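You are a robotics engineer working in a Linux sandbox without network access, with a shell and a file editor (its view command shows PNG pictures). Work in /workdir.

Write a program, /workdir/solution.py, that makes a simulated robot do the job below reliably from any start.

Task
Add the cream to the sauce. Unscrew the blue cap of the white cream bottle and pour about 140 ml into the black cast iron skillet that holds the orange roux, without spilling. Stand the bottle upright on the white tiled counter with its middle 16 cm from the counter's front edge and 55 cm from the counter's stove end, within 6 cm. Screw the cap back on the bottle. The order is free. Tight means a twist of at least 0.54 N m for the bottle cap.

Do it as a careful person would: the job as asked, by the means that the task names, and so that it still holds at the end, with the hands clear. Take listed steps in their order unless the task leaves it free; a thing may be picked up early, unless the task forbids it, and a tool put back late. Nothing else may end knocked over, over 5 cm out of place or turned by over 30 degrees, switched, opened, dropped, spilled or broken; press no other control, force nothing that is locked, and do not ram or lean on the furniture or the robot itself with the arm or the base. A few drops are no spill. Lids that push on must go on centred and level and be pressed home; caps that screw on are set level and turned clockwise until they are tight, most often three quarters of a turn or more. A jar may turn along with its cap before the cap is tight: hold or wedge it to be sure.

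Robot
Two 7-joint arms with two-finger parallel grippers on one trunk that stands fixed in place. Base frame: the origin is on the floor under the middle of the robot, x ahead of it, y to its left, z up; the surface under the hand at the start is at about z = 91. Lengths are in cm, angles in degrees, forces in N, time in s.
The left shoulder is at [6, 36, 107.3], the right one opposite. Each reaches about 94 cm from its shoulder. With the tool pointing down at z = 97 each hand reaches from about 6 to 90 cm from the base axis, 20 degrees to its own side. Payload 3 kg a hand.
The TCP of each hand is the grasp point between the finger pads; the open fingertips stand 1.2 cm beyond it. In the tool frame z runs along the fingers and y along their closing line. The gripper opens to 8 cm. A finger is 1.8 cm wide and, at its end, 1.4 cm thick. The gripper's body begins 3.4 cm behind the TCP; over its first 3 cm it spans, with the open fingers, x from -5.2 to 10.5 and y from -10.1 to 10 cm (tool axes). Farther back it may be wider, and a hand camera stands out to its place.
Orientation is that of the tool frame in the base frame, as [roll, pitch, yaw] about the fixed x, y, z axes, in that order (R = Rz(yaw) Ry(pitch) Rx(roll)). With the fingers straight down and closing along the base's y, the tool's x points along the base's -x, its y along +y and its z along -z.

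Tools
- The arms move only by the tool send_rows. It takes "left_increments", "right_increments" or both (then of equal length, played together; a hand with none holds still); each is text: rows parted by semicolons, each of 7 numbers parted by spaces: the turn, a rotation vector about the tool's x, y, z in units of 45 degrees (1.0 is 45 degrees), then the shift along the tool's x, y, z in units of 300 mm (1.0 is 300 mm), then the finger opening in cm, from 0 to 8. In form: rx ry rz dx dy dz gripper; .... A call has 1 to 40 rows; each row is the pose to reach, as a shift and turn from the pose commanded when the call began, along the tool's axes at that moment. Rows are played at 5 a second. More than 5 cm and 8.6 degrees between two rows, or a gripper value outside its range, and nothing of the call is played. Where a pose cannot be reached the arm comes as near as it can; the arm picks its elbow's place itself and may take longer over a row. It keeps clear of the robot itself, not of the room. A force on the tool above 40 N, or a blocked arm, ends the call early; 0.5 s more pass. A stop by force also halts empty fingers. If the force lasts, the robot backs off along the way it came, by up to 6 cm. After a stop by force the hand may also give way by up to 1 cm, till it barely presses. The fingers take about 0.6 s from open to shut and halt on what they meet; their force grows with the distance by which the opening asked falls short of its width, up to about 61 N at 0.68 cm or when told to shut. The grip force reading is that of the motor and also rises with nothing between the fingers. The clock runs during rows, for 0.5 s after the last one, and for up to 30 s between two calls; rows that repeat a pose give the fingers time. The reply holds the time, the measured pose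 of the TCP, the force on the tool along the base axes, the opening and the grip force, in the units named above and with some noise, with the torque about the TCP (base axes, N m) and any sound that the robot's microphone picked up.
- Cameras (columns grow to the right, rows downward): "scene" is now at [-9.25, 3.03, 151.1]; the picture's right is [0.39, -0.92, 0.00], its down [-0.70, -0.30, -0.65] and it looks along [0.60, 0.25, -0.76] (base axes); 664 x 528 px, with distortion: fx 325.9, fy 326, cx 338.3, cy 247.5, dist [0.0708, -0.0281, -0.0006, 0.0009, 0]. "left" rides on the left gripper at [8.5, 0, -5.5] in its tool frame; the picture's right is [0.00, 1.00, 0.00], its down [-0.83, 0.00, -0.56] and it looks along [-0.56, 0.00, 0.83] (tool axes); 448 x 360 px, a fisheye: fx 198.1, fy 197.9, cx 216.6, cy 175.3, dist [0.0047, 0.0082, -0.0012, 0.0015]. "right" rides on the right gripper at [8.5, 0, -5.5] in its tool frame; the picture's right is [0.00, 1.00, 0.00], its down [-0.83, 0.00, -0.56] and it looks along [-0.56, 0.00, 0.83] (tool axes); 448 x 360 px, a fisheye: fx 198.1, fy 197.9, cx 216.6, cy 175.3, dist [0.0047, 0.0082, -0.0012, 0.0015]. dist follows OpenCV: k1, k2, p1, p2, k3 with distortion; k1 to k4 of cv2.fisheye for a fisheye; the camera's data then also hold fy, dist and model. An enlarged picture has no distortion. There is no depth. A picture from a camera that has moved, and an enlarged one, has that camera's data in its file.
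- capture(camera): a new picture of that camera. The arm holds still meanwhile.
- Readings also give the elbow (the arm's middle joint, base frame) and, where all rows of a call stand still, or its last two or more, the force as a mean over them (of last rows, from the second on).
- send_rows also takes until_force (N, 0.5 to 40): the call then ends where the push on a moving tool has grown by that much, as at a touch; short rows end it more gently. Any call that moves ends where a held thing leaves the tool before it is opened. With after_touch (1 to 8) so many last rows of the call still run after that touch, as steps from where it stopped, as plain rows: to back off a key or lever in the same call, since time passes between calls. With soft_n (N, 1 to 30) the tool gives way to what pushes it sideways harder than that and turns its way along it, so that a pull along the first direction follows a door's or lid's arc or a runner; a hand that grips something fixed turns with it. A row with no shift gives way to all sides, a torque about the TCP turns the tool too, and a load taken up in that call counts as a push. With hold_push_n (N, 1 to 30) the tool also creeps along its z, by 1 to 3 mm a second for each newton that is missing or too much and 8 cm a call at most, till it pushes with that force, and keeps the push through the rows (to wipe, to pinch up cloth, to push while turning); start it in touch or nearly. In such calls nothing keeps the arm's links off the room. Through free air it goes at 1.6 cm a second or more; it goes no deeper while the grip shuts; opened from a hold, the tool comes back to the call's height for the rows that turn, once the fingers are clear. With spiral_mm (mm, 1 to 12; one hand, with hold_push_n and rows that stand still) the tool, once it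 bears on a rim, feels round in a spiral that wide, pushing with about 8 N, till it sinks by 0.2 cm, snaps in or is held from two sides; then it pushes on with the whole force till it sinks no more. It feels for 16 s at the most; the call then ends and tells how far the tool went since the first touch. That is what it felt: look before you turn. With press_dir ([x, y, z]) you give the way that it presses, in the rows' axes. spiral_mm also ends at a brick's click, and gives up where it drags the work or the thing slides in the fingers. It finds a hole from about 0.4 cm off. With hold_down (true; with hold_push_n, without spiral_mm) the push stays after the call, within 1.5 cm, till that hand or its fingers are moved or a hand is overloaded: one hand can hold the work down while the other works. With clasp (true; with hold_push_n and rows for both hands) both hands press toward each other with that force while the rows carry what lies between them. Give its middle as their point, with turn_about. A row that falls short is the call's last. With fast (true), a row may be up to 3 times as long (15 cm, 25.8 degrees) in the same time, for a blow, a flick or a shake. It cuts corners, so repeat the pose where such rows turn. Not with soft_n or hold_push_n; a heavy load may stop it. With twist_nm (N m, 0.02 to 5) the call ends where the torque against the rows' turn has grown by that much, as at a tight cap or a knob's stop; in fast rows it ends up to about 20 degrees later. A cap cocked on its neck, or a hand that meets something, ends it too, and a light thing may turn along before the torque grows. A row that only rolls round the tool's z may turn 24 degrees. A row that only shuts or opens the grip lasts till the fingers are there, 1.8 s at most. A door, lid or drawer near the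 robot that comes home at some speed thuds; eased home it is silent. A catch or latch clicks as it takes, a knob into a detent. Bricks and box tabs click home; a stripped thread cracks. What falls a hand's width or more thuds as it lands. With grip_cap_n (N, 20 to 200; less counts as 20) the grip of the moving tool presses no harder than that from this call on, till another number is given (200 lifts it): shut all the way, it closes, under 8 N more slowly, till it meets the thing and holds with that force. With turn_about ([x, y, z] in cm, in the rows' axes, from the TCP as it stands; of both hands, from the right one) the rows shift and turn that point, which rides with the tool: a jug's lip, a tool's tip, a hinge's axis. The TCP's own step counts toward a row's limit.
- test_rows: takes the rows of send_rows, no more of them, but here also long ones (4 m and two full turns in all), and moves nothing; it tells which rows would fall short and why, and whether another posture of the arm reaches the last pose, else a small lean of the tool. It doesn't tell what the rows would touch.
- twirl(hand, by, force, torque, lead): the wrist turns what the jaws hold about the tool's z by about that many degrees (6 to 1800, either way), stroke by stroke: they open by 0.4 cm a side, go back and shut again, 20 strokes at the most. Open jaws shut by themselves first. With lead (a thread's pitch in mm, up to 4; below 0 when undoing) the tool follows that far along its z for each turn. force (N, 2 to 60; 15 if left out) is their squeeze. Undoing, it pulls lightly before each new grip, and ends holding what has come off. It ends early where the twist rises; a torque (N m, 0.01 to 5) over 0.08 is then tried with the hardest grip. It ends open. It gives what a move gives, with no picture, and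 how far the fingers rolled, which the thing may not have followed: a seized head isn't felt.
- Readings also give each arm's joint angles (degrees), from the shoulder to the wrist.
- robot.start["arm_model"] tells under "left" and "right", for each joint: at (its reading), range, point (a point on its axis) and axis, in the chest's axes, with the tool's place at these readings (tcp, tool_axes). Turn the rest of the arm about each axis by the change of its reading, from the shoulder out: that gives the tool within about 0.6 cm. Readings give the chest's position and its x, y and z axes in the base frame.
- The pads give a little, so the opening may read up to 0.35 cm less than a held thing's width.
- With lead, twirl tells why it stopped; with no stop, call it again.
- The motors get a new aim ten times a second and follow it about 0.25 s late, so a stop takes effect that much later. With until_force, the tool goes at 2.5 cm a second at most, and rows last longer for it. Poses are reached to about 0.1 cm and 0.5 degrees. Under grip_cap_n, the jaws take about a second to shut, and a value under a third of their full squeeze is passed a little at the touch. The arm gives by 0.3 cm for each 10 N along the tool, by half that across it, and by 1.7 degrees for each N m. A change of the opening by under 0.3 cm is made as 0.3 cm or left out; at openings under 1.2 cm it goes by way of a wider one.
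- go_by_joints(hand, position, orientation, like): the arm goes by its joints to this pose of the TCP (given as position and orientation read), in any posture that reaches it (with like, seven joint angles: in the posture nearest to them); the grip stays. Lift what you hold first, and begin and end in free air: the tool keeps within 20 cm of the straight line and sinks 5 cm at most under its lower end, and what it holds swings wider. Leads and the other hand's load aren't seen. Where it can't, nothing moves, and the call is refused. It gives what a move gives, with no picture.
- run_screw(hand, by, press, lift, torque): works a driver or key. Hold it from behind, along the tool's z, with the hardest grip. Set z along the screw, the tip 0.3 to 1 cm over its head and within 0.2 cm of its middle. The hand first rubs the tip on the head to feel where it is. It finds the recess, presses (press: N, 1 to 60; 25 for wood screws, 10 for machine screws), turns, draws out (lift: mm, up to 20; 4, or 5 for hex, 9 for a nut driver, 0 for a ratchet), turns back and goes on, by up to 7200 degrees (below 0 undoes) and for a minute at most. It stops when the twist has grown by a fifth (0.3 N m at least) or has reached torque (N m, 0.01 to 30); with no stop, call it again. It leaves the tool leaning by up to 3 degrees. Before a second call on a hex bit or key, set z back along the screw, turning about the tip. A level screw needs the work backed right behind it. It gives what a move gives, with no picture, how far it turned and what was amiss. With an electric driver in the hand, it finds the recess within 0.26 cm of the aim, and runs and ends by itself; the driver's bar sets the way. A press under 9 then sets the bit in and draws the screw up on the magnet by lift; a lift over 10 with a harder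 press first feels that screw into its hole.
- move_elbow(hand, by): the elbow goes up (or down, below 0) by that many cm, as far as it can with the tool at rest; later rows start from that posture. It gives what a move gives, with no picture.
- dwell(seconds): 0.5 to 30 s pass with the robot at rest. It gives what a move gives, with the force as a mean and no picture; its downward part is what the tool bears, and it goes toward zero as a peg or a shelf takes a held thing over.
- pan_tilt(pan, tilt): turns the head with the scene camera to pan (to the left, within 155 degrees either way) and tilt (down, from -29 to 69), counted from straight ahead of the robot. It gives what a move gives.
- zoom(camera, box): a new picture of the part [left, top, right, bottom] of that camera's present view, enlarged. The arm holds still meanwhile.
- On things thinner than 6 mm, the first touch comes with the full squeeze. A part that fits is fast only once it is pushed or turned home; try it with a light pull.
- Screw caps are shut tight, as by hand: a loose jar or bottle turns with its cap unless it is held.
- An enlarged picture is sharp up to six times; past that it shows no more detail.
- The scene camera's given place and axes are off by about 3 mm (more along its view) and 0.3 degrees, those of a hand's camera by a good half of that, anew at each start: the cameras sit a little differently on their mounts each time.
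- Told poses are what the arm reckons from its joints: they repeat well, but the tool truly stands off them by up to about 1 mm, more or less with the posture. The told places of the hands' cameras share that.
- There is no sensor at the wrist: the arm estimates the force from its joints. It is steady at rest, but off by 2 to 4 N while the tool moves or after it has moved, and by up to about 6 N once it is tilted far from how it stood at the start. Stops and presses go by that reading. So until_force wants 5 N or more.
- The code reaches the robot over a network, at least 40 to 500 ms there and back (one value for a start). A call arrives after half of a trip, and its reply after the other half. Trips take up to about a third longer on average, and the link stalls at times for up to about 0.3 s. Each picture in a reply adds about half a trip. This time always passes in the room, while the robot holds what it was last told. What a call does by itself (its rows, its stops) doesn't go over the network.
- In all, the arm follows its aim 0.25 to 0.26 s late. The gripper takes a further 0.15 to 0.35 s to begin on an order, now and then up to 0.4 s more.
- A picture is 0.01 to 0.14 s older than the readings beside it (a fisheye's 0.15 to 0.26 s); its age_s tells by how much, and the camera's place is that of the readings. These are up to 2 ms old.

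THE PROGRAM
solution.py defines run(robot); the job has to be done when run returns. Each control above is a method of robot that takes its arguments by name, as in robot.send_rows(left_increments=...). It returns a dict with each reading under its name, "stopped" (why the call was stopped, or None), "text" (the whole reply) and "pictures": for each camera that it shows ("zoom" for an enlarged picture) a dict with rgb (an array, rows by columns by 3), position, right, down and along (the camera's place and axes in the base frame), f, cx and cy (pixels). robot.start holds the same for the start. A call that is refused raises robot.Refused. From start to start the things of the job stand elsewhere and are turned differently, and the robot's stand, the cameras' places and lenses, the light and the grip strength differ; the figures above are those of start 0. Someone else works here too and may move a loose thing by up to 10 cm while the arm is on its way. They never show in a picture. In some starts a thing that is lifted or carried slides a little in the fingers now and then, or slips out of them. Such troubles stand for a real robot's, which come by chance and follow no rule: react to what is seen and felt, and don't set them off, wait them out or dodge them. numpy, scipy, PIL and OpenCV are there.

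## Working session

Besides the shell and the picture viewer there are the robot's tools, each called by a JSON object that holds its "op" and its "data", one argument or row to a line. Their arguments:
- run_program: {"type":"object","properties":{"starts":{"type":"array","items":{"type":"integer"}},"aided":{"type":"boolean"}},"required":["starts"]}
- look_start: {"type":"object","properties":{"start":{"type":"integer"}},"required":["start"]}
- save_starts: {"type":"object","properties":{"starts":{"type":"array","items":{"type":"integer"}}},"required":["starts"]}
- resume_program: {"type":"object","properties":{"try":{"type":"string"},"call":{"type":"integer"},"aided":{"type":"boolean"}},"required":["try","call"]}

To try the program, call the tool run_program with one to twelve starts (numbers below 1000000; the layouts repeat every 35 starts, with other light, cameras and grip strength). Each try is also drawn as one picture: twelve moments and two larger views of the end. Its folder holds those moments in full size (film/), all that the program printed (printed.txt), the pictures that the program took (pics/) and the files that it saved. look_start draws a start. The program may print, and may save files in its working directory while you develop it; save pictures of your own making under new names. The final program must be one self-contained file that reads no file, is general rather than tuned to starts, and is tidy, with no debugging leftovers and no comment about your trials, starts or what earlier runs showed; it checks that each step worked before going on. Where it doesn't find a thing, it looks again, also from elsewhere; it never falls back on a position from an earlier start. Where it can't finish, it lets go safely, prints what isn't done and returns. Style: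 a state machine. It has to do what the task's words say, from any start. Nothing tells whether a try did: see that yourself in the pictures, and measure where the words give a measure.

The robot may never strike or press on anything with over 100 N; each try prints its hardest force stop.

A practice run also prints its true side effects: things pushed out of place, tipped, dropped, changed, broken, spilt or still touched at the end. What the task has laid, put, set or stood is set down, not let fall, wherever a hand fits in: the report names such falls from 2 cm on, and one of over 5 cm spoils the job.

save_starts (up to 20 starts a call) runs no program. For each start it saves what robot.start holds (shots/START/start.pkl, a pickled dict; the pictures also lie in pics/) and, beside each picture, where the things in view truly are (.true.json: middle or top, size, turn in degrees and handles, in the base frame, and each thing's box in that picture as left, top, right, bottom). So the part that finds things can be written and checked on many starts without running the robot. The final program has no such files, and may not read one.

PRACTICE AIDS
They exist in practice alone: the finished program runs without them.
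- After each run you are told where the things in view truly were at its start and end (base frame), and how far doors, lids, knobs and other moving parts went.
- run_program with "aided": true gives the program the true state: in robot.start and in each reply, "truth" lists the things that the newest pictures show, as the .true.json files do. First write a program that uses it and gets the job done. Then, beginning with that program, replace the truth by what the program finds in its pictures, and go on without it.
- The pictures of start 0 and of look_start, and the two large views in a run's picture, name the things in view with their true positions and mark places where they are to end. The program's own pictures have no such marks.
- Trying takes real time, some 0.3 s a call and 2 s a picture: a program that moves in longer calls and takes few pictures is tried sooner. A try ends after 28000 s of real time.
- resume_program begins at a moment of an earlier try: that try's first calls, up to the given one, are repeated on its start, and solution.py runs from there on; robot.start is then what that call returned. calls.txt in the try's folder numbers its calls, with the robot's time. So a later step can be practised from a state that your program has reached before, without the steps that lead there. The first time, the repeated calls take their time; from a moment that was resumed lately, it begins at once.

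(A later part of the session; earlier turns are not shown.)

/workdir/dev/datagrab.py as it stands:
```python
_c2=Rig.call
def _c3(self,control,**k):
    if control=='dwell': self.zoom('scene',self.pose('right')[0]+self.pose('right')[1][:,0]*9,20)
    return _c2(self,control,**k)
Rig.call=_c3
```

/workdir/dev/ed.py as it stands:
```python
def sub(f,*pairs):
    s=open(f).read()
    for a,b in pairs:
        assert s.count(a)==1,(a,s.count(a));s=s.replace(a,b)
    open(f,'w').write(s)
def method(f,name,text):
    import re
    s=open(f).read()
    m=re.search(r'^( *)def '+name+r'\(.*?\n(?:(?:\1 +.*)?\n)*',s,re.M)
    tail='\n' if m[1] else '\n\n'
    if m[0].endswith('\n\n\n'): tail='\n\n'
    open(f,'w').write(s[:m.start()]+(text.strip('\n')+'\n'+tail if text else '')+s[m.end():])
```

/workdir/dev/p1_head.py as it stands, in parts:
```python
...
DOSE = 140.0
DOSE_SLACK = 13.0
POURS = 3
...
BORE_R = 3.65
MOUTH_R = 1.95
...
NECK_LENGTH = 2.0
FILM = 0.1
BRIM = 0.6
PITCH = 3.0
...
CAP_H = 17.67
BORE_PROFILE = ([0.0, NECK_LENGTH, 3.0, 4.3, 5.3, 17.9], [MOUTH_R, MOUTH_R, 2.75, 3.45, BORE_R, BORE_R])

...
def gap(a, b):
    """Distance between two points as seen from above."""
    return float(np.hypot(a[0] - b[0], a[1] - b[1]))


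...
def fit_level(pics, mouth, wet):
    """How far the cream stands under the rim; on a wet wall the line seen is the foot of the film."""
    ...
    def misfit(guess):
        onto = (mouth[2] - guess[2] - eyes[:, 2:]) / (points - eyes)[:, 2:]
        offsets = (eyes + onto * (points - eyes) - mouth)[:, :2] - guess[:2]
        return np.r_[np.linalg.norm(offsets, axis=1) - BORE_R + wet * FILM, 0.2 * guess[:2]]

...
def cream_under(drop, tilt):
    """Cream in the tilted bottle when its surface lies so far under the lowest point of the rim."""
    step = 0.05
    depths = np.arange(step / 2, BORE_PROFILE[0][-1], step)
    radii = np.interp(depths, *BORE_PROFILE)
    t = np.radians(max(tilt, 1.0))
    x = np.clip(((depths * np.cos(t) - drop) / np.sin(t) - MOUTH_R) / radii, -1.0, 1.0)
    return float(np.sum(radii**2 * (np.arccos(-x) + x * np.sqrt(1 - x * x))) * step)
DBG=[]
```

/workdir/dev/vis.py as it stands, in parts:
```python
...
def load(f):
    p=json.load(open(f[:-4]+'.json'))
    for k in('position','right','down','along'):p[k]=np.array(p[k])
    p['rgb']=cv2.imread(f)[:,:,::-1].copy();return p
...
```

```bash
cd /workdir/dev; cat p3_job.py
```

```text
# ---------------------------------------------------------------- the job

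class Job:
    """A state machine: each state does one step, checks it, and returns the state that follows.

    The closed bottle is carried to its place by the cap. There the right hand takes it by the body, while the
    left hand turns the cap and, with its camera, reads the level of the cream before and after pouring.
    """

    VISITS = 8

    def __init__(self, robot):
        self.rig = Rig(robot)
        self.visits = Counter()
        self.interrupted = self.halted_hands = None
        self.lookouts = 0
        self.goal = self.inward = self.pan = self.handle = self.cap = None
        self.carrier = "right"
        self.mouth_in_hand = self.mouth_error = None
        self.full = self.left_over = self.tilt = None
        self.brim = BRIM
        self.pours = 0
        self.aloft = False
        self.capped = True
        self.placed = False

    def run(self):
        state = self.survey
        try:
            while state:
                state = self.step(state)
        except (Stuck, self.rig.robot.Refused) as reason:
            print(f"Stopped: {reason}.")
            self.let_go()
        self.report()

    def step(self, state):
        self.visits[state.__name__] += 1
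        if self.visits[state.__name__] > self.VISITS:
            raise Stuck(f"the step '{state.__name__}' keeps failing")
        try:
            return state()
        except Halted as halt:
            reason, self.halted_hands = halt.args
            print(f"The step '{state.__name__}' was cut short: {reason}.")
            if state != self.recover:
                self.interrupted = state
            return self.recover

    def let_go(self):
        """Puts down whatever is held and clears the hands."""
        for action in (self.put_down_bottle, self.put_down_cap, self.clear_hands):
            with suppress(Halted, self.rig.robot.Refused):
                action()

    def report(self):
        print(f"Poured about {self.poured:.0f} ml.")
        for done, what in ((self.dosed, f"pouring {DOSE:.0f} ml"), (self.capped, "screwing the cap on"),
                           (self.placed, "standing the bottle at its place")):
            if not done:
                print(f"Not done: {what}.")

    @property
    def poured(self):
        return 0.0 if self.full is None else self.full - self.left_over

    @property
    def dosed(self):
        return self.poured > DOSE - DOSE_SLACK

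    @property
    def pouring_over(self):
        return self.dosed or self.pours == POURS

    # ---- places and poses

    def rest(self, hand):
        if hand == "right":
            return np.array([42.0, -36.0, 118.0]), tool_axes(80.0, 0.0)
        aside = 36.0 if self.pan is None else max(36.0, self.pan[1] + 20)
        return np.array([38.0, aside, 119.0]), tool_axes(TWIST_HEADING, 90.0)

    def fetch_axes(self):
        heading = heading_of(self.cap - self.rig.shoulders[self.carrier])
        bend = np.interp(gap(self.cap, self.rig.shoulders[self.carrier]), [40, 88, REACH], [45, 15, 12])
        return tool_axes(heading - SIDES[self.carrier] * bend, 0.0)

    def mouth(self):
        here, axes = self.rig.pose("right")
        return here + axes @ self.mouth_in_hand

    def note_mouth(self, point):
        """Notes where the bottle, standing on the counter, is in the right hand."""
        here, axes = self.rig.pose("right")
        self.mouth_in_hand = axes.T @ (at_height(point, COUNTER_Z + MOUTH_H) - here)

    def spot(self):
        """The place nearest to the goal that leaves room between the bottle and the skillet."""
        shifts = np.arange(-3.0, 3.1, 0.5)
        spots = grid(self.goal, level_dir(0.0), level_dir(90.0), shifts, shifts).reshape(-1, 3)
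        offsets = spots - at_height(self.pan, COUNTER_Z)
        handle = np.clip(offsets @ level_dir(self.handle), 0, PAN_HANDLE)[:, None] * level_dir(self.handle)
        room = np.minimum(np.linalg.norm(offsets, axis=1) - PAN_R, np.linalg.norm(offsets - handle, axis=1) - 1)
        away = np.linalg.norm(spots - self.goal, axis=1)
        return spots[np.argmax(np.minimum(room, BODY_R + 2.5) - 0.3 * away - 10 * (away > 3.5))]

    def tipped(self, tilt):
        """The right hand behind the skillet, rolled so that the bottle tips toward its middle."""
        ahead = level_dir(POUR_HEADING)
        behind = self.pan - (self.mouth_in_hand[0] + 5.2) * level_dir(POUR_HEADING + 90) - 3.4 * ahead
        height = np.interp(tilt, [50.0, 82.0], [TRAVEL_H, POUR_H])
        return at_height(behind, COUNTER_Z + height), turn(ahead, -tilt) @ tool_axes(POUR_HEADING, 0.0)

    # ---- moves

    def ducked(self, hand):
        """A first stop that takes a hand which points down from under the wall cupboard."""
        here, axes = self.rig.pose(hand)
        return (np.minimum(here, [42.0, np.inf, 119.0]) if axes[2, 2] < -0.5 else here), axes

    def set_down(self, hand, height):
        """Lowers a thing, held at that height over the counter, until it is borne."""
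        rig = self.rig
        here, axes = rig.pose(hand)
        rig.move(hand, (at_height(here, COUNTER_Z + height + 2.5), axes), step=2.0)
        for _ in range(3):
            touched = rig.move(hand, (at_height(here, COUNTER_Z + height - 1.0), axes), step=0.35, until_force=8)
            if not touched or rig.pose(hand)[0][2] < COUNTER_Z + height + 0.5:
                return

    def put_down_bottle(self):
        rig = self.rig
        if self.capped and rig.holds(self.carrier, CAP_R):
            rig.shift(self.carrier, -2 * CARRY_LIFT * UP, step=0.4, until_force=8)
        elif self.aloft and rig.holds("right", BODY_R):
            self.stand()

    def put_down_cap(self):
        if self.rig.holds("left", CAP_R):
            here, axes = self.rig.pose("left")
            high = COUNTER_Z + MOUTH_H + 4
            self.rig.move("left", (at_height(here, high), axes), (at_height(self.mouth(), high), axes))
            self.set_down("left", TWIST_H + 0.5)

    def clear_hands(self):
        rig = self.rig
        for hand in list(rig.loads):
            rig.release(hand, OPEN if hand == "right" else AROUND_CAP)
            rig.back_off(hand, 8.0, step=1.2)

    def take_body(self, middle):
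        """Takes the bottle that stands at a place with the right hand."""
        rig, axes = self.rig, tool_axes(HOLD_HEADING, 0.0)
        grasp = at_height(middle, COUNTER_Z + HOLD_H) - HOLD_DEPTH * axes[:, 2]
        rig.move("right", (grasp - 6 * axes[:, 2], axes))
        rig.move("right", (grasp, axes), step=1.0)
        self.note_mouth(middle)
        return rig.grip("right", BODY_R, 200)

    def twist_cap(self, **how):
        """Turns the cap with the left hand; gives the reply and the stops that lift and unwind the hand."""
        rig = self.rig
        wrist = rig.readings["left_joint angles"][6]
        reply = rig.call("twirl", hand="left", **how)
        rig.loads["left"], rig.jaws["left"] = CAP_R, 0.0
        above = rig.pose("left")[0] + 3.5 * UP
        wound = reply["left_joint angles"][6] - wrist
        return reply, [(above, tool_axes(TWIST_HEADING + share * wound, 90.0)) for share in (1.0, 0.5, 0.0)]

    # ---- looking

    def look_around(self):
        """Takes a wide picture from another viewpoint each time; gives the name of its camera."""
        rig = self.rig
        camera, heading, dip = LOOKOUTS[self.lookouts % len(LOOKOUTS)]
        self.lookouts += 1
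        rig.move_all({hand: [self.ducked(hand), self.rest(hand)] for hand in SIDES})
        if camera == "scene":
            rig.face(heading, dip)
        else:
            rig.move(camera, (np.array([56.0, SIDES[camera] * 20.0, 117.0]), tool_axes(heading, dip)))
            rig.capture(camera)
        return camera

    def spy_cap(self, camera):
        """The middle of the cap on the standing bottle, sought from afar."""
        wide = self.rig.views[camera]
        for pixel in blue_spots(wide):
            pic = self.rig.zoom(camera, wide["position"] + 100 * ray(wide, pixel), 14.0)
            for way, distance in blue_blobs(pic):
                standing = (COUNTER_Z + CAP_H + 0.5 - pic["position"][2]) / way[2]
                if 0.85 < distance / standing < 1.2:
                    return pic["position"] + standing * way
        return None

    def look_at_cap(self, hand, guess, radius, may_lean=True):
        """The middle and axis of the cap as a hand's camera sees it, first sought near a guess."""
        rig = self.rig
        cap = find_cap(rig.zoom(hand, guess, radius), may_lean)
        if not cap:
            wide = rig.capture(hand)
            guesses = [wide["position"] + distance * way for way, distance in blue_blobs(wide) if distance < 45]
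            for guess in guesses[:3]:
                cap = cap or find_cap(rig.zoom(hand, guess, radius), may_lean)
        return cap

    def look_at_held_cap(self):
        """How far the cap has slid in the left hand, which points down."""
        here = self.rig.pose("left")[0]
        cap = find_cap(self.rig.zoom("left", here, 3.8), may_lean=True)
        return cap[0] - self.mouth_error - here + (TWIST_H - CAP_H) * UP if cap else np.zeros(3)

    def look_into_bottle(self, mouth, slant, height):
        """A picture of the left camera from a height over the mouth, at a slant from the vertical."""
        rig, axes = self.rig, tool_axes(TWIST_HEADING, 90.0)
        here, now = rig.pose("left")
        lens = axes @ now.T @ (rig.camera("left")["position"] - here)
        there = mouth + height * (UP + np.tan(np.radians(slant)) * axes[:, 0]) - lens
        over = [(at_height(there, mouth[2] + 4.5), axes)] if gap(here, there) > 6 else []
        rig.move("left", *over, (there, axes))
        return rig.zoom("left", mouth, 3.0)

    def look_at_mouth(self, guess):
        """The middle of the mouth as the left camera sees it."""
        for slant in (14.0, 24.0, 4.0):
            seen = fit_mouth(self.look_into_bottle(guess, slant, 10.0), guess)
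            if seen is not None:
                return seen
        raise Stuck("the bottle's mouth is not to be seen")

    def track_skillet(self):
        """Looks at the skillet again; tells whether it has been moved."""
        pic = self.rig.face(heading_of(self.pan), 52.0)
        skillet = fit_skillet(pic, self.pan)
        if skillet is None or gap(skillet[0], self.pan) < 1.5:
            return False
        self.pan, self.handle = skillet
        return True

    # ---- states

    def survey(self):
        """Finds the goal on the counter and the skillet."""
        wide = self.rig.views["scene" if self.visits["survey"] == 1 else self.look_around()]
        counter = self.goal is None and find_counter(wide)
        if counter:
            corner, heading = counter
            self.inward = level_dir(heading)
            self.goal = corner + FROM_FRONT * self.inward - FROM_STOVE * level_dir(heading + 90)
        if self.pan is None:
            self.pan, self.handle = find_skillet(wide) or (None, None)
        return self.survey if self.goal is None or self.pan is None else self.find_bottle

    def find_bottle(self):
        self.cap = self.spy_cap("scene" if self.visits["find_bottle"] == 1 else self.look_around())
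        return self.find_bottle if self.cap is None else self.approach

    def approach(self):
        """Brings the hand that reaches the bottle best before its cap."""
        rig = self.rig
        right, left = (gap(self.cap, rig.shoulders[hand]) for hand in ("right", "left"))
        self.carrier, other = ("right", "left") if right < max(left, REACH - 5) else ("left", "right")
        side, axes = SIDES[self.carrier], self.fetch_axes()
        ready = np.array([50.0, side * 22.0, 117.0]), tool_axes(-side * 60.0, 0.0)
        before = self.cap - 13 * axes[:, 2] + 2.5 * UP
        rig.move_all({self.carrier: [self.ducked(self.carrier), ready, (before + 4 * UP, axes), (before, axes)],
                      other: [self.ducked(other), self.rest(other)]})
        return self.grip_cap

    def grip_cap(self):
        """Takes the closed bottle by its cap, from the side."""
        rig, hand = self.rig, self.carrier
        far = self.look_at_cap(hand, self.cap, 7.0)
        if not far or gap(far[0], rig.shoulders[hand]) > REACH + 1:
            return self.retreat
        self.cap = far[0]
        axes = self.fetch_axes()
        rig.move(hand, (self.cap - 10 * axes[:, 2] + 2.5 * UP, axes), (self.cap - 6 * axes[:, 2], axes), step=3.0)
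        near = self.look_at_cap(hand, self.cap, 4.0)
        if near and gap(near[0], self.cap) < 1.5:
            self.cap, axes = near[0], leaning(near[1]) @ axes
            rig.move(hand, (self.cap + axes @ [CARRY_H - CAP_H, 0.0, -0.1], axes), step=2.0)
            if rig.grip(hand, CAP_R, 45):
                return self.carry
        rig.shift(hand, 2.5 * UP - 6 * axes[:, 2])
        return self.grip_cap

    def retreat(self):
        """Draws back from where the bottle is not."""
        here, axes = self.rig.pose(self.carrier)
        self.rig.move(self.carrier, (at_height(here - 6 * axes[:, 2], 118.0), axes))
        return self.find_bottle

    def carry(self):
        """Carries the closed bottle to its place and stands it there."""
        rig, hand = self.rig, self.carrier
        self.track_skillet()
        here, axes, spot = rig.pose(hand)[0], self.fetch_axes(), self.spot()
        high = max(COUNTER_Z + CARRY_H + CARRY_LIFT, here[2] + 2)
        lifted = at_height(here - self.inward, high)
        out = lifted - np.clip((lifted - spot) @ self.inward, 0, 16) * self.inward
        end_axes = tool_axes(HOLD_HEADING if hand == "right" else HOLD_HEADING - 180, 0.0)
        rig.move(hand, (lifted, axes), step=1.5)
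        rig.move(hand, (out, axes), (at_height(spot, high), end_axes), step=2.2, swing=5.0)
        self.set_down(hand, CARRY_H)
        self.cap = spot + CAP_H * UP
        rig.release(hand)
        rig.back_off(hand, 8.0, step=3.0)
        if hand == "left":
            rig.move(hand, (at_height(spot - 16 * end_axes[:, 2], 118.0), end_axes), self.rest(hand))
        return self.verify if self.pouring_over else self.hold_body

    def hold_body(self):
        """Takes the closed bottle by its body, which leaves the open fingers very little room."""
        views = [tool_axes(HOLD_HEADING + 55, 0.0), tool_axes(HOLD_HEADING, 0.0)]
        seen = []
        self.carrier = "right"
        for axes in views:
            self.rig.move("right", (self.cap - 11 * axes[:, 2] + 2 * UP, axes))
            cap = self.look_at_cap("right", self.cap, 4.0, may_lean=False)
            if not cap or gap(cap[0], self.goal) > PLACE_SLACK:
                return self.grip_cap
            seen.append(cap[0])
            self.cap = at_height(cap[0], COUNTER_Z + CAP_H)
        # The camera's mounting error turns with the hand, so two views from different sides reveal it.
        error = np.r_[0, np.linalg.solve((views[1] - views[0])[:2, 1:], (seen[1] - seen[0])[:2])]
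        if np.linalg.norm(error) > 0.9:
            return self.hold_body
        if self.take_body(self.cap - axes @ error):
            self.placed = True
            return self.uncap
        self.rig.back_off("right", 8.0, step=1.5)
        return self.hold_body

    def uncap(self):
        """Unscrews the cap and lifts it off."""
        rig, axes = self.rig, tool_axes(TWIST_HEADING, 90.0)
        twist = self.mouth() + (TWIST_H - MOUTH_H) * UP
        rig.jaws["left"] = AROUND_CAP
        rig.move("left", (twist + 9 * UP, axes), (twist + 4 * UP, axes))
        rig.move("left", (twist, axes), step=1.2)
        self.capped = False
        _, way_up = self.twist_cap(by=-900, force=30, torque=2.5, lead=-PITCH)
        if rig.holds("left", CAP_R):
            # Turning the cap has centred the hand on the neck, which will tell the left camera's error.
            self.note_mouth(rig.pose("left")[0])
            self.mouth_error = None
            rig.move("left", way_up[0], step=0.5, until_force=12, grip_cap_n=30)
        is_off = rig.pose("left")[0][2] > way_up[0][0][2] - 2.5
        if not is_off:
            rig.release("left", AROUND_CAP)
        rig.move("left", *way_up)
        return self.gauge if is_off else self.uncap

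    def gauge(self):
        """Looks into the bottle: where it stands in the hand, and how much cream it holds."""
        seen = self.look_at_mouth(self.mouth())
        if self.mouth_error is None:
            self.mouth_error = seen - self.mouth()
        self.note_mouth(seen - self.mouth_error)
        pics = []
        for slant, height in ((0.0, 3.7), (20.0, 8.0), (-8.0, 5.5)):
            pics.append(self.look_into_bottle(seen, slant, height))
            depth = fit_level(pics, seen, wet=self.pours > 0)
            if depth is not None:
                break
        cream = None if depth is None else cream_under(depth, 0.0)
        if self.full is None:
            self.full = self.left_over = cream
        elif cream is not None and abs(cream - self.left_over) < 0.5 * DOSE:
            self.left_over = cream
        return self.gauge if self.full is None else self.proceed

    def proceed(self):
        """Picks the next step for the open bottle."""
        height, _, depth = self.mouth_in_hand
        if abs(depth - HOLD_DEPTH) > 0.25 or abs(MOUTH_H - HOLD_H - height) > 0.5:
            return self.regrip
        return self.recap if self.pouring_over else self.pour

    def regrip(self):
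        """Lets the open bottle stand by itself and takes it anew."""
        rig = self.rig
        guess = at_height(self.mouth(), COUNTER_Z + MOUTH_H)
        rig.release("right")
        rig.back_off("right", 6.0, step=1.2)
        mouth = self.look_at_mouth(guess) - self.mouth_error
        if not self.take_body(mouth):
            return self.regrip
        self.aloft = False
        return self.stand if gap(mouth, self.goal) > PLACE_SLACK else self.proceed

    def pour(self):
        """Tips the bottle over the skillet to the tilt at which it keeps back all but the dose."""
        rig = self.rig
        if self.tilt:
            self.brim = brentq(lambda brim: cream_under(-brim, self.tilt) - self.left_over, -3.0, 5.0)
        tilt = brentq(lambda tilt: cream_under(-self.brim, tilt) - max(self.full - DOSE, 10.0), 5.0, 175.0)
        rig.move("left", (at_height(rig.pose("left")[0], 117.0), self.rest("left")[1]), self.rest("left"))
        here, axes = rig.pose("right")
        self.aloft, self.placed = True, False
        rig.move("right", (at_height(here, COUNTER_Z + TRAVEL_H), axes), step=2.0)
        rig.move("right", self.tipped(0.0), step=3.0, swing=6.0)
        if self.track_skillet():
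            rig.move("right", self.tipped(0.0), step=3.0)
        rig.play({"right": [self.tipped(t) for t in np.r_[3:tilt - 40:6, tilt - 38:tilt + 1:2]]})
        self.tilt, self.left_over, self.pours = tilt, self.full - DOSE, self.pours + 1
        rig.call("dwell", seconds=5)
        return self.stand

    def stand(self):
        """Rights the open bottle and stands it at its place."""
        rig = self.rig
        here, axes = rig.pose("right")
        tilt = np.degrees(np.arccos(min(axes[2, 0], 1.0)))
        self.aloft = True
        if tilt > 10:
            righting = [self.tipped(t) for t in np.linspace(tilt, 0.0, 10)[1:]]
        else:
            righting = [(at_height(here, COUNTER_Z + TRAVEL_H), axes)]
        axes = tool_axes(HOLD_HEADING, 0.0)
        over = at_height(self.spot() - axes @ self.mouth_in_hand, COUNTER_Z + TRAVEL_H)
        rig.move("right", *righting, (over, axes), step=3.0, swing=6.0)
        self.set_down("right", MOUTH_H - self.mouth_in_hand[0])
        self.note_mouth(self.mouth())
        self.aloft, self.placed = False, True
        return self.gauge

    def recap(self):
        """Sets the cap level on the neck."""
        rig, axes = self.rig, tool_axes(TWIST_HEADING, 90.0)
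        self.note_mouth(self.look_at_mouth(self.mouth()) - self.mouth_error)
        slide = self.look_at_held_cap()
        seat = self.mouth() + (TWIST_H - MOUTH_H) * UP - slide
        rig.move("left", (seat + 4.5 * UP, axes), (seat + 2.2 * UP, axes), step=2.0)
        rig.move("left", (seat - 0.5 * UP, axes), step=0.25, until_force=6)
        if rig.pose("left")[0][2] > seat[2] + ON_RIM:
            rig.play({"left": [rig.pose("left")] * 3}, hold_push_n=6, spiral_mm=4)
        if rig.pose("left")[0][2] > seat[2] + ON_RIM:
            rig.shift("left", 3 * UP)
            return self.recap
        if np.linalg.norm(slide) > 0.35:
            rig.release("left", AROUND_CAP)
            rig.shift("left", slide)
        return self.tighten

    def tighten(self):
        """Screws the cap on; a twist that rises too early means that it is cocked."""
        reply, way_up = self.twist_cap(by=720, force=18, torque=TIGHT, lead=PITCH)
        self.capped = "torque" in (reply["stopped"] or "") and reply["fingers rolled"] > 120
        self.rig.release("left", AROUND_CAP)
        self.rig.move("left", *way_up, step=2.0)
        return self.withdraw if self.capped else self.uncap

    def withdraw(self):
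        rig = self.rig
        rig.move("left", (self.mouth() + 9 * UP, self.rest("left")[1]), self.rest("left"))
        self.cap = at_height(self.mouth(), COUNTER_Z + CAP_H)
        self.clear_hands()
        return self.verify

    def verify(self):
        """Sees, with the hands clear, that the closed bottle stands upright at its place."""
        self.carrier, axes = "right", tool_axes(HOLD_HEADING, 0.0)
        self.rig.move("right", (self.cap - 15 * axes[:, 2] + 2 * UP, axes))
        cap = self.look_at_cap("right", self.cap, 4.5)
        self.placed = bool(cap) and gap(cap[0], self.goal) < PLACE_SLACK and abs(cap[0][2] - self.cap[2]) < 1.0
        return None if self.placed else self.grip_cap

    def recover(self):
        """Takes stock after a move was cut short."""
        rig = self.rig
        if self.interrupted == self.carry and rig.lost(self.carrier):
            self.cap = at_height(rig.pose(self.carrier)[0], COUNTER_Z + CAP_H)
            rig.release(self.carrier)
            rig.back_off(self.carrier, 8.0, step=3.0)
            return self.grip_cap
        if rig.lost("right"):
            return self.regrip
        if self.aloft:
            return self.stand
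        if rig.lost("left"):
            raise Stuck("the cap has fallen")
        for hand in set(self.halted_hands) - set(rig.loads):
            rig.back_off(hand, 5.0, step=2.0)
        return self.interrupted


def run(robot):
    Job(robot).run()
```

```bash
cd /workdir/dev; cat > t22.py <<'E'
import numpy as np
from scipy.optimize import least_squares, brentq
np.set_printoptions(precision=2,suppress=True,linewidth=200)
D=np.array([[7.92,11.65,83.37,129],[8.71,12.8,86.07,139],[8.82,12.84,86.35,138],[8.93,12.75,86.52,137],[9.13,13.27,86.95,136],[9.39,13.8,87.49,137],[9.65,14.3,88.06,140],[9.88,14.42,88.59,144],[10.05,15.02,88.94,140],[10.49,15.54,89.89,129],[10.6,15.35,90.18,126]])
def under(P,drop,tilt):
    step=.05;d=np.arange(step/2,P[0][-1],step);r=np.interp(d,*P);t=np.radians(max(tilt,1.))
    x=np.clip(((d*np.cos(t)-drop)/np.sin(t)-1.95)/r,-1,1)
    return np.sum(r**2*(np.arccos(-x)+x*np.sqrt(1-x*x)))*step
P0=([0,2,3,4.3,5.3,17.9],[1.95,1.95,2.75,3.45,3.65,3.65])
print('V0',np.array([under(P0,d,0) for d in D[:,0]]))
print('left true',np.array([under(P0,d,0) for d in D[:,0]])-D[:,3])
print('brim',np.array([brentq(lambda b:under(P0,d,0)-under(P0,-b,t)-v,-2,3) for d,_,t,v in D]))
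def depth(P,a,film): return brentq(lambda d:(np.interp(d,*P)-film)/(d+3.7)-3.65/(a+3.7),5.4,25)
for knee in (6,8,9,10,11,12):
    def res(x):
        P=([0,2,3,4.3,5.3,knee,17.9],[1.95,1.95,2.75,3.45,3.65,3.65,x[0]])
        v0=np.array([under(P,depth(P,a,0),0) for a in D[:,0]]);v1=np.array([under(P,depth(P,a,x[1]),0) for a in D[:,1]])
        k=np.array([under(P,-x[2],t) for t in D[:,2]])
        return np.r_[v0-v1-D[:,3],v0-k-D[:,3]]
    f=least_squares(res,[3.4,.1,.6],diff_step=1e-3);print(knee,f.x,f.fun[:11].round(0),f.fun[11:].round(0))
E
python3 t22.py
```

```text
V0 [416.24 383.14 378.57 373.99 365.62 354.69 343.77 334.22 327.02 308.64 304.  ]
left true [287.24 244.14 240.57 236.99 229.62 217.69 203.77 190.22 187.02 179.64 178.  ]
brim [0.51 0.61 0.63 0.62 0.63 0.62 0.6  0.57 0.6  0.7  0.73]
6 [ 1.4  -1.5  -0.44] [ 17.   2.   1.  -1.   1.  -1.  -5. -12.  -6.   1.   1.] [-5. -1.  1.  1.  3.  1. -2. -6. -3.  6.  9.]
8 [ 1.56 -1.17 -0.44] [ 18.   2.   1.  -2.   0.  -1.  -5. -12.  -7.   0.  -0.] [-6. -2.  0.  1.  2.  1. -2. -6. -2.  8. 10.]
9 [ 2.69 -0.26  0.19] [ 16.  -1.  -3.  -9.  -4.  -1.  -2. -10.   1.   9.   6.] [-8. -4. -2. -3. -2. -2. -3. -5. -0. 13. 18.]
10 [ 3.02 -0.03  0.34] [ 12.   1.  -2.  -8.  -1.   0.  -1. -12.  -0.   9.   4.] [-7.  0.  2.  2.  2. -0. -4. -9. -5.  8. 12.]
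11 [3.08 0.07 0.4 ] [ 11.   1.  -1.  -7.  -1.   1.   0. -10.   1.   6.   0.] [-7.  1.  3.  2.  3.  1. -3. -7. -4.  5.  8.]
12 [2.98 0.14 0.4 ] [  3.   4.   1.  -5.   1.   2.   0. -10.   0.   4.  -2.] [-7.  1.  3.  2.  3.  1. -3. -7. -4.  5.  8.]
```

```bash
cd /workdir/dev; python3 - <<'E'
from ed import *
sub('p1_head.py',
("FILM = 0.1\nBRIM = 0.6","FILM = 0.135\nBRIM = 0.4"),
("DOSE_SLACK = 13.0","DOSE_SLACK = 15.0"),
("BORE_PROFILE = ([0.0, NECK_LENGTH, 3.0, 4.3, 5.3, 17.9], [MOUTH_R, MOUTH_R, 2.75, 3.45, BORE_R, BORE_R])",
 "BORE_PROFILE = ([0.0, NECK_LENGTH, 3.0, 4.3, 5.3, 12.0, 17.9], [MOUTH_R, MOUTH_R, 2.75, 3.45, BORE_R, BORE_R, 3.0])"),
("        return np.r_[np.linalg.norm(offsets, axis=1) - BORE_R + wet * FILM, 0.2 * guess[:2]]",
 "        radius = np.interp(guess[2], *BORE_PROFILE) - wet * FILM\n        return np.r_[np.linalg.norm(offsets, axis=1) - radius, 0.2 * guess[:2]]"))
E
cat t20.py; cat p1_head.py p2_rig.py p3_job.py p9_dev.py datagrab.py > ../solution.py; cd ..; python3 dev/t20.py 2>&1 | tail -40
```

```text
from p1_head import *
import pickle,glob,sys,re
np.set_printoptions(precision=2,suppress=True,linewidth=200)
TR={4:129,10:137,11:139,12:138,13:140,14:126,15:137,16:129,17:140,18:136}
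ims=[]
for s,tr in TR.items():
    d=f'../runs/019_start{s}'
    Z=[pickle.load(open(f,'rb')) for f in sorted(glob.glob(d+'/z_*.pkl'))]
    Z=[z for z in Z if z['who'][0]=='look_into_bottle' and gap(z['pic']['position'],z['point'])<.4]
    out=[]
    for z in Z:
        m=z['point'];pic=z['pic'];h=pic['position'][2]-m[2];DBG.clear()
        f=fit_level([pic],m,0);out.append(f"{h:.1f}:{DBG[0][0][2]:.2f}({DBG[0][1]}/{DBG[0][2]})" if DBG else 'none')
        if h<4.2:
            a=np.arange(-.42,.42,.0027)
            v=sample(log_brightness(pic,.6),project(pic,grid(pic['position']-UP,level_dir(10.),level_dir(100.),a,a)))
            c=v[80:-80,80:-80];lo,hi=np.nanpercentile(c,1),np.nanpercentile(c,99)+.25
            ims.append(np.clip((np.nan_to_num(v)-lo)/(hi-lo)*255,0,255))
    print(s,tr,re.findall(r"'tilt': ([\d.]+), 'brim",open(d+'/log.txt').read())[-1],*out)
cv2.imwrite('/tmp/m.png',np.hstack([np.vstack(ims[i:i+4]) for i in range(0,20,4)]).astype(np.uint8))
Traceback (most recent call last):
  File "/workdir/dev/t20.py", line 19, in <module>
    print(s,tr,re.findall(r"'tilt': ([\d.]+), 'brim",open(d+'/log.txt').read())[-1],*out)
                                                     ~~~~^^^^^^^^^^^^^^
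FileNotFoundError: [Errno 2] No such file or directory: '../runs/019_start4/log.txt'
```

```bash
cd /workdir/dev; cat > t23.py <<'E'
from p1_head import *
import pickle,glob,sys,re
TR={4:129,10:137,11:139,12:138,13:140,14:126,15:137,16:129,17:140,18:136}
for s,tr in TR.items():
    d=f'../runs/019_start{s}'
    Z=[pickle.load(open(f,'rb')) for f in sorted(glob.glob(d+'/z_*.pkl'))]
    Z=[z for z in Z if z['who'][0]=='look_into_bottle' and gap(z['pic']['position'],z['point'])<.4 and z['pic']['position'][2]-z['point'][2]<4.2]
    out=[]
    for i,z in enumerate(Z):
        DBG.clear();f=fit_level([z['pic']],z['point'],i>0);out.append((f,DBG[0][1:]))
    t=float(re.findall(r"'tilt': ([\d.]+), 'brim",open(d+'/log.txt').read())[-1])
    v=[cream_under(o[0],0) if o[0] else np.nan for o in out]
    print(s,tr,'gauge %.0f model %.0f'%(v[0]-v[1],v[0]-cream_under(-BRIM,t)),'full %.0f'%v[0],[o[1] for o in out])
E
python3 t23.py
```

```text
4 129 gauge 133 model 123 full 375 [(99, 99), (109, 129)]
10 137 gauge nan model 139 full 314 [(99, 99), (105, 105)]
11 139 gauge 144 model 140 full 342 [(85, 85), (94, 101)]
12 138 gauge 139 model 140 full 336 [(99, 99), (95, 100)]
13 140 gauge 141 model 138 full 303 [(120, 121), (86, 93)]
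14 126 gauge nan model 134 full 262 [(110, 111), (90, 90)]
15 137 gauge 132 model 140 full 333 [(115, 115), (97, 105)]
16 129 gauge nan model 135 full 268 [(134, 134), (86, 86)]
17 140 gauge nan model 137 full 286 [(145, 145), (91, 91)]
18 136 gauge -21 model 140 full 325 [(73, 73), (86, 86), (88, 88), (89, 110)]
```

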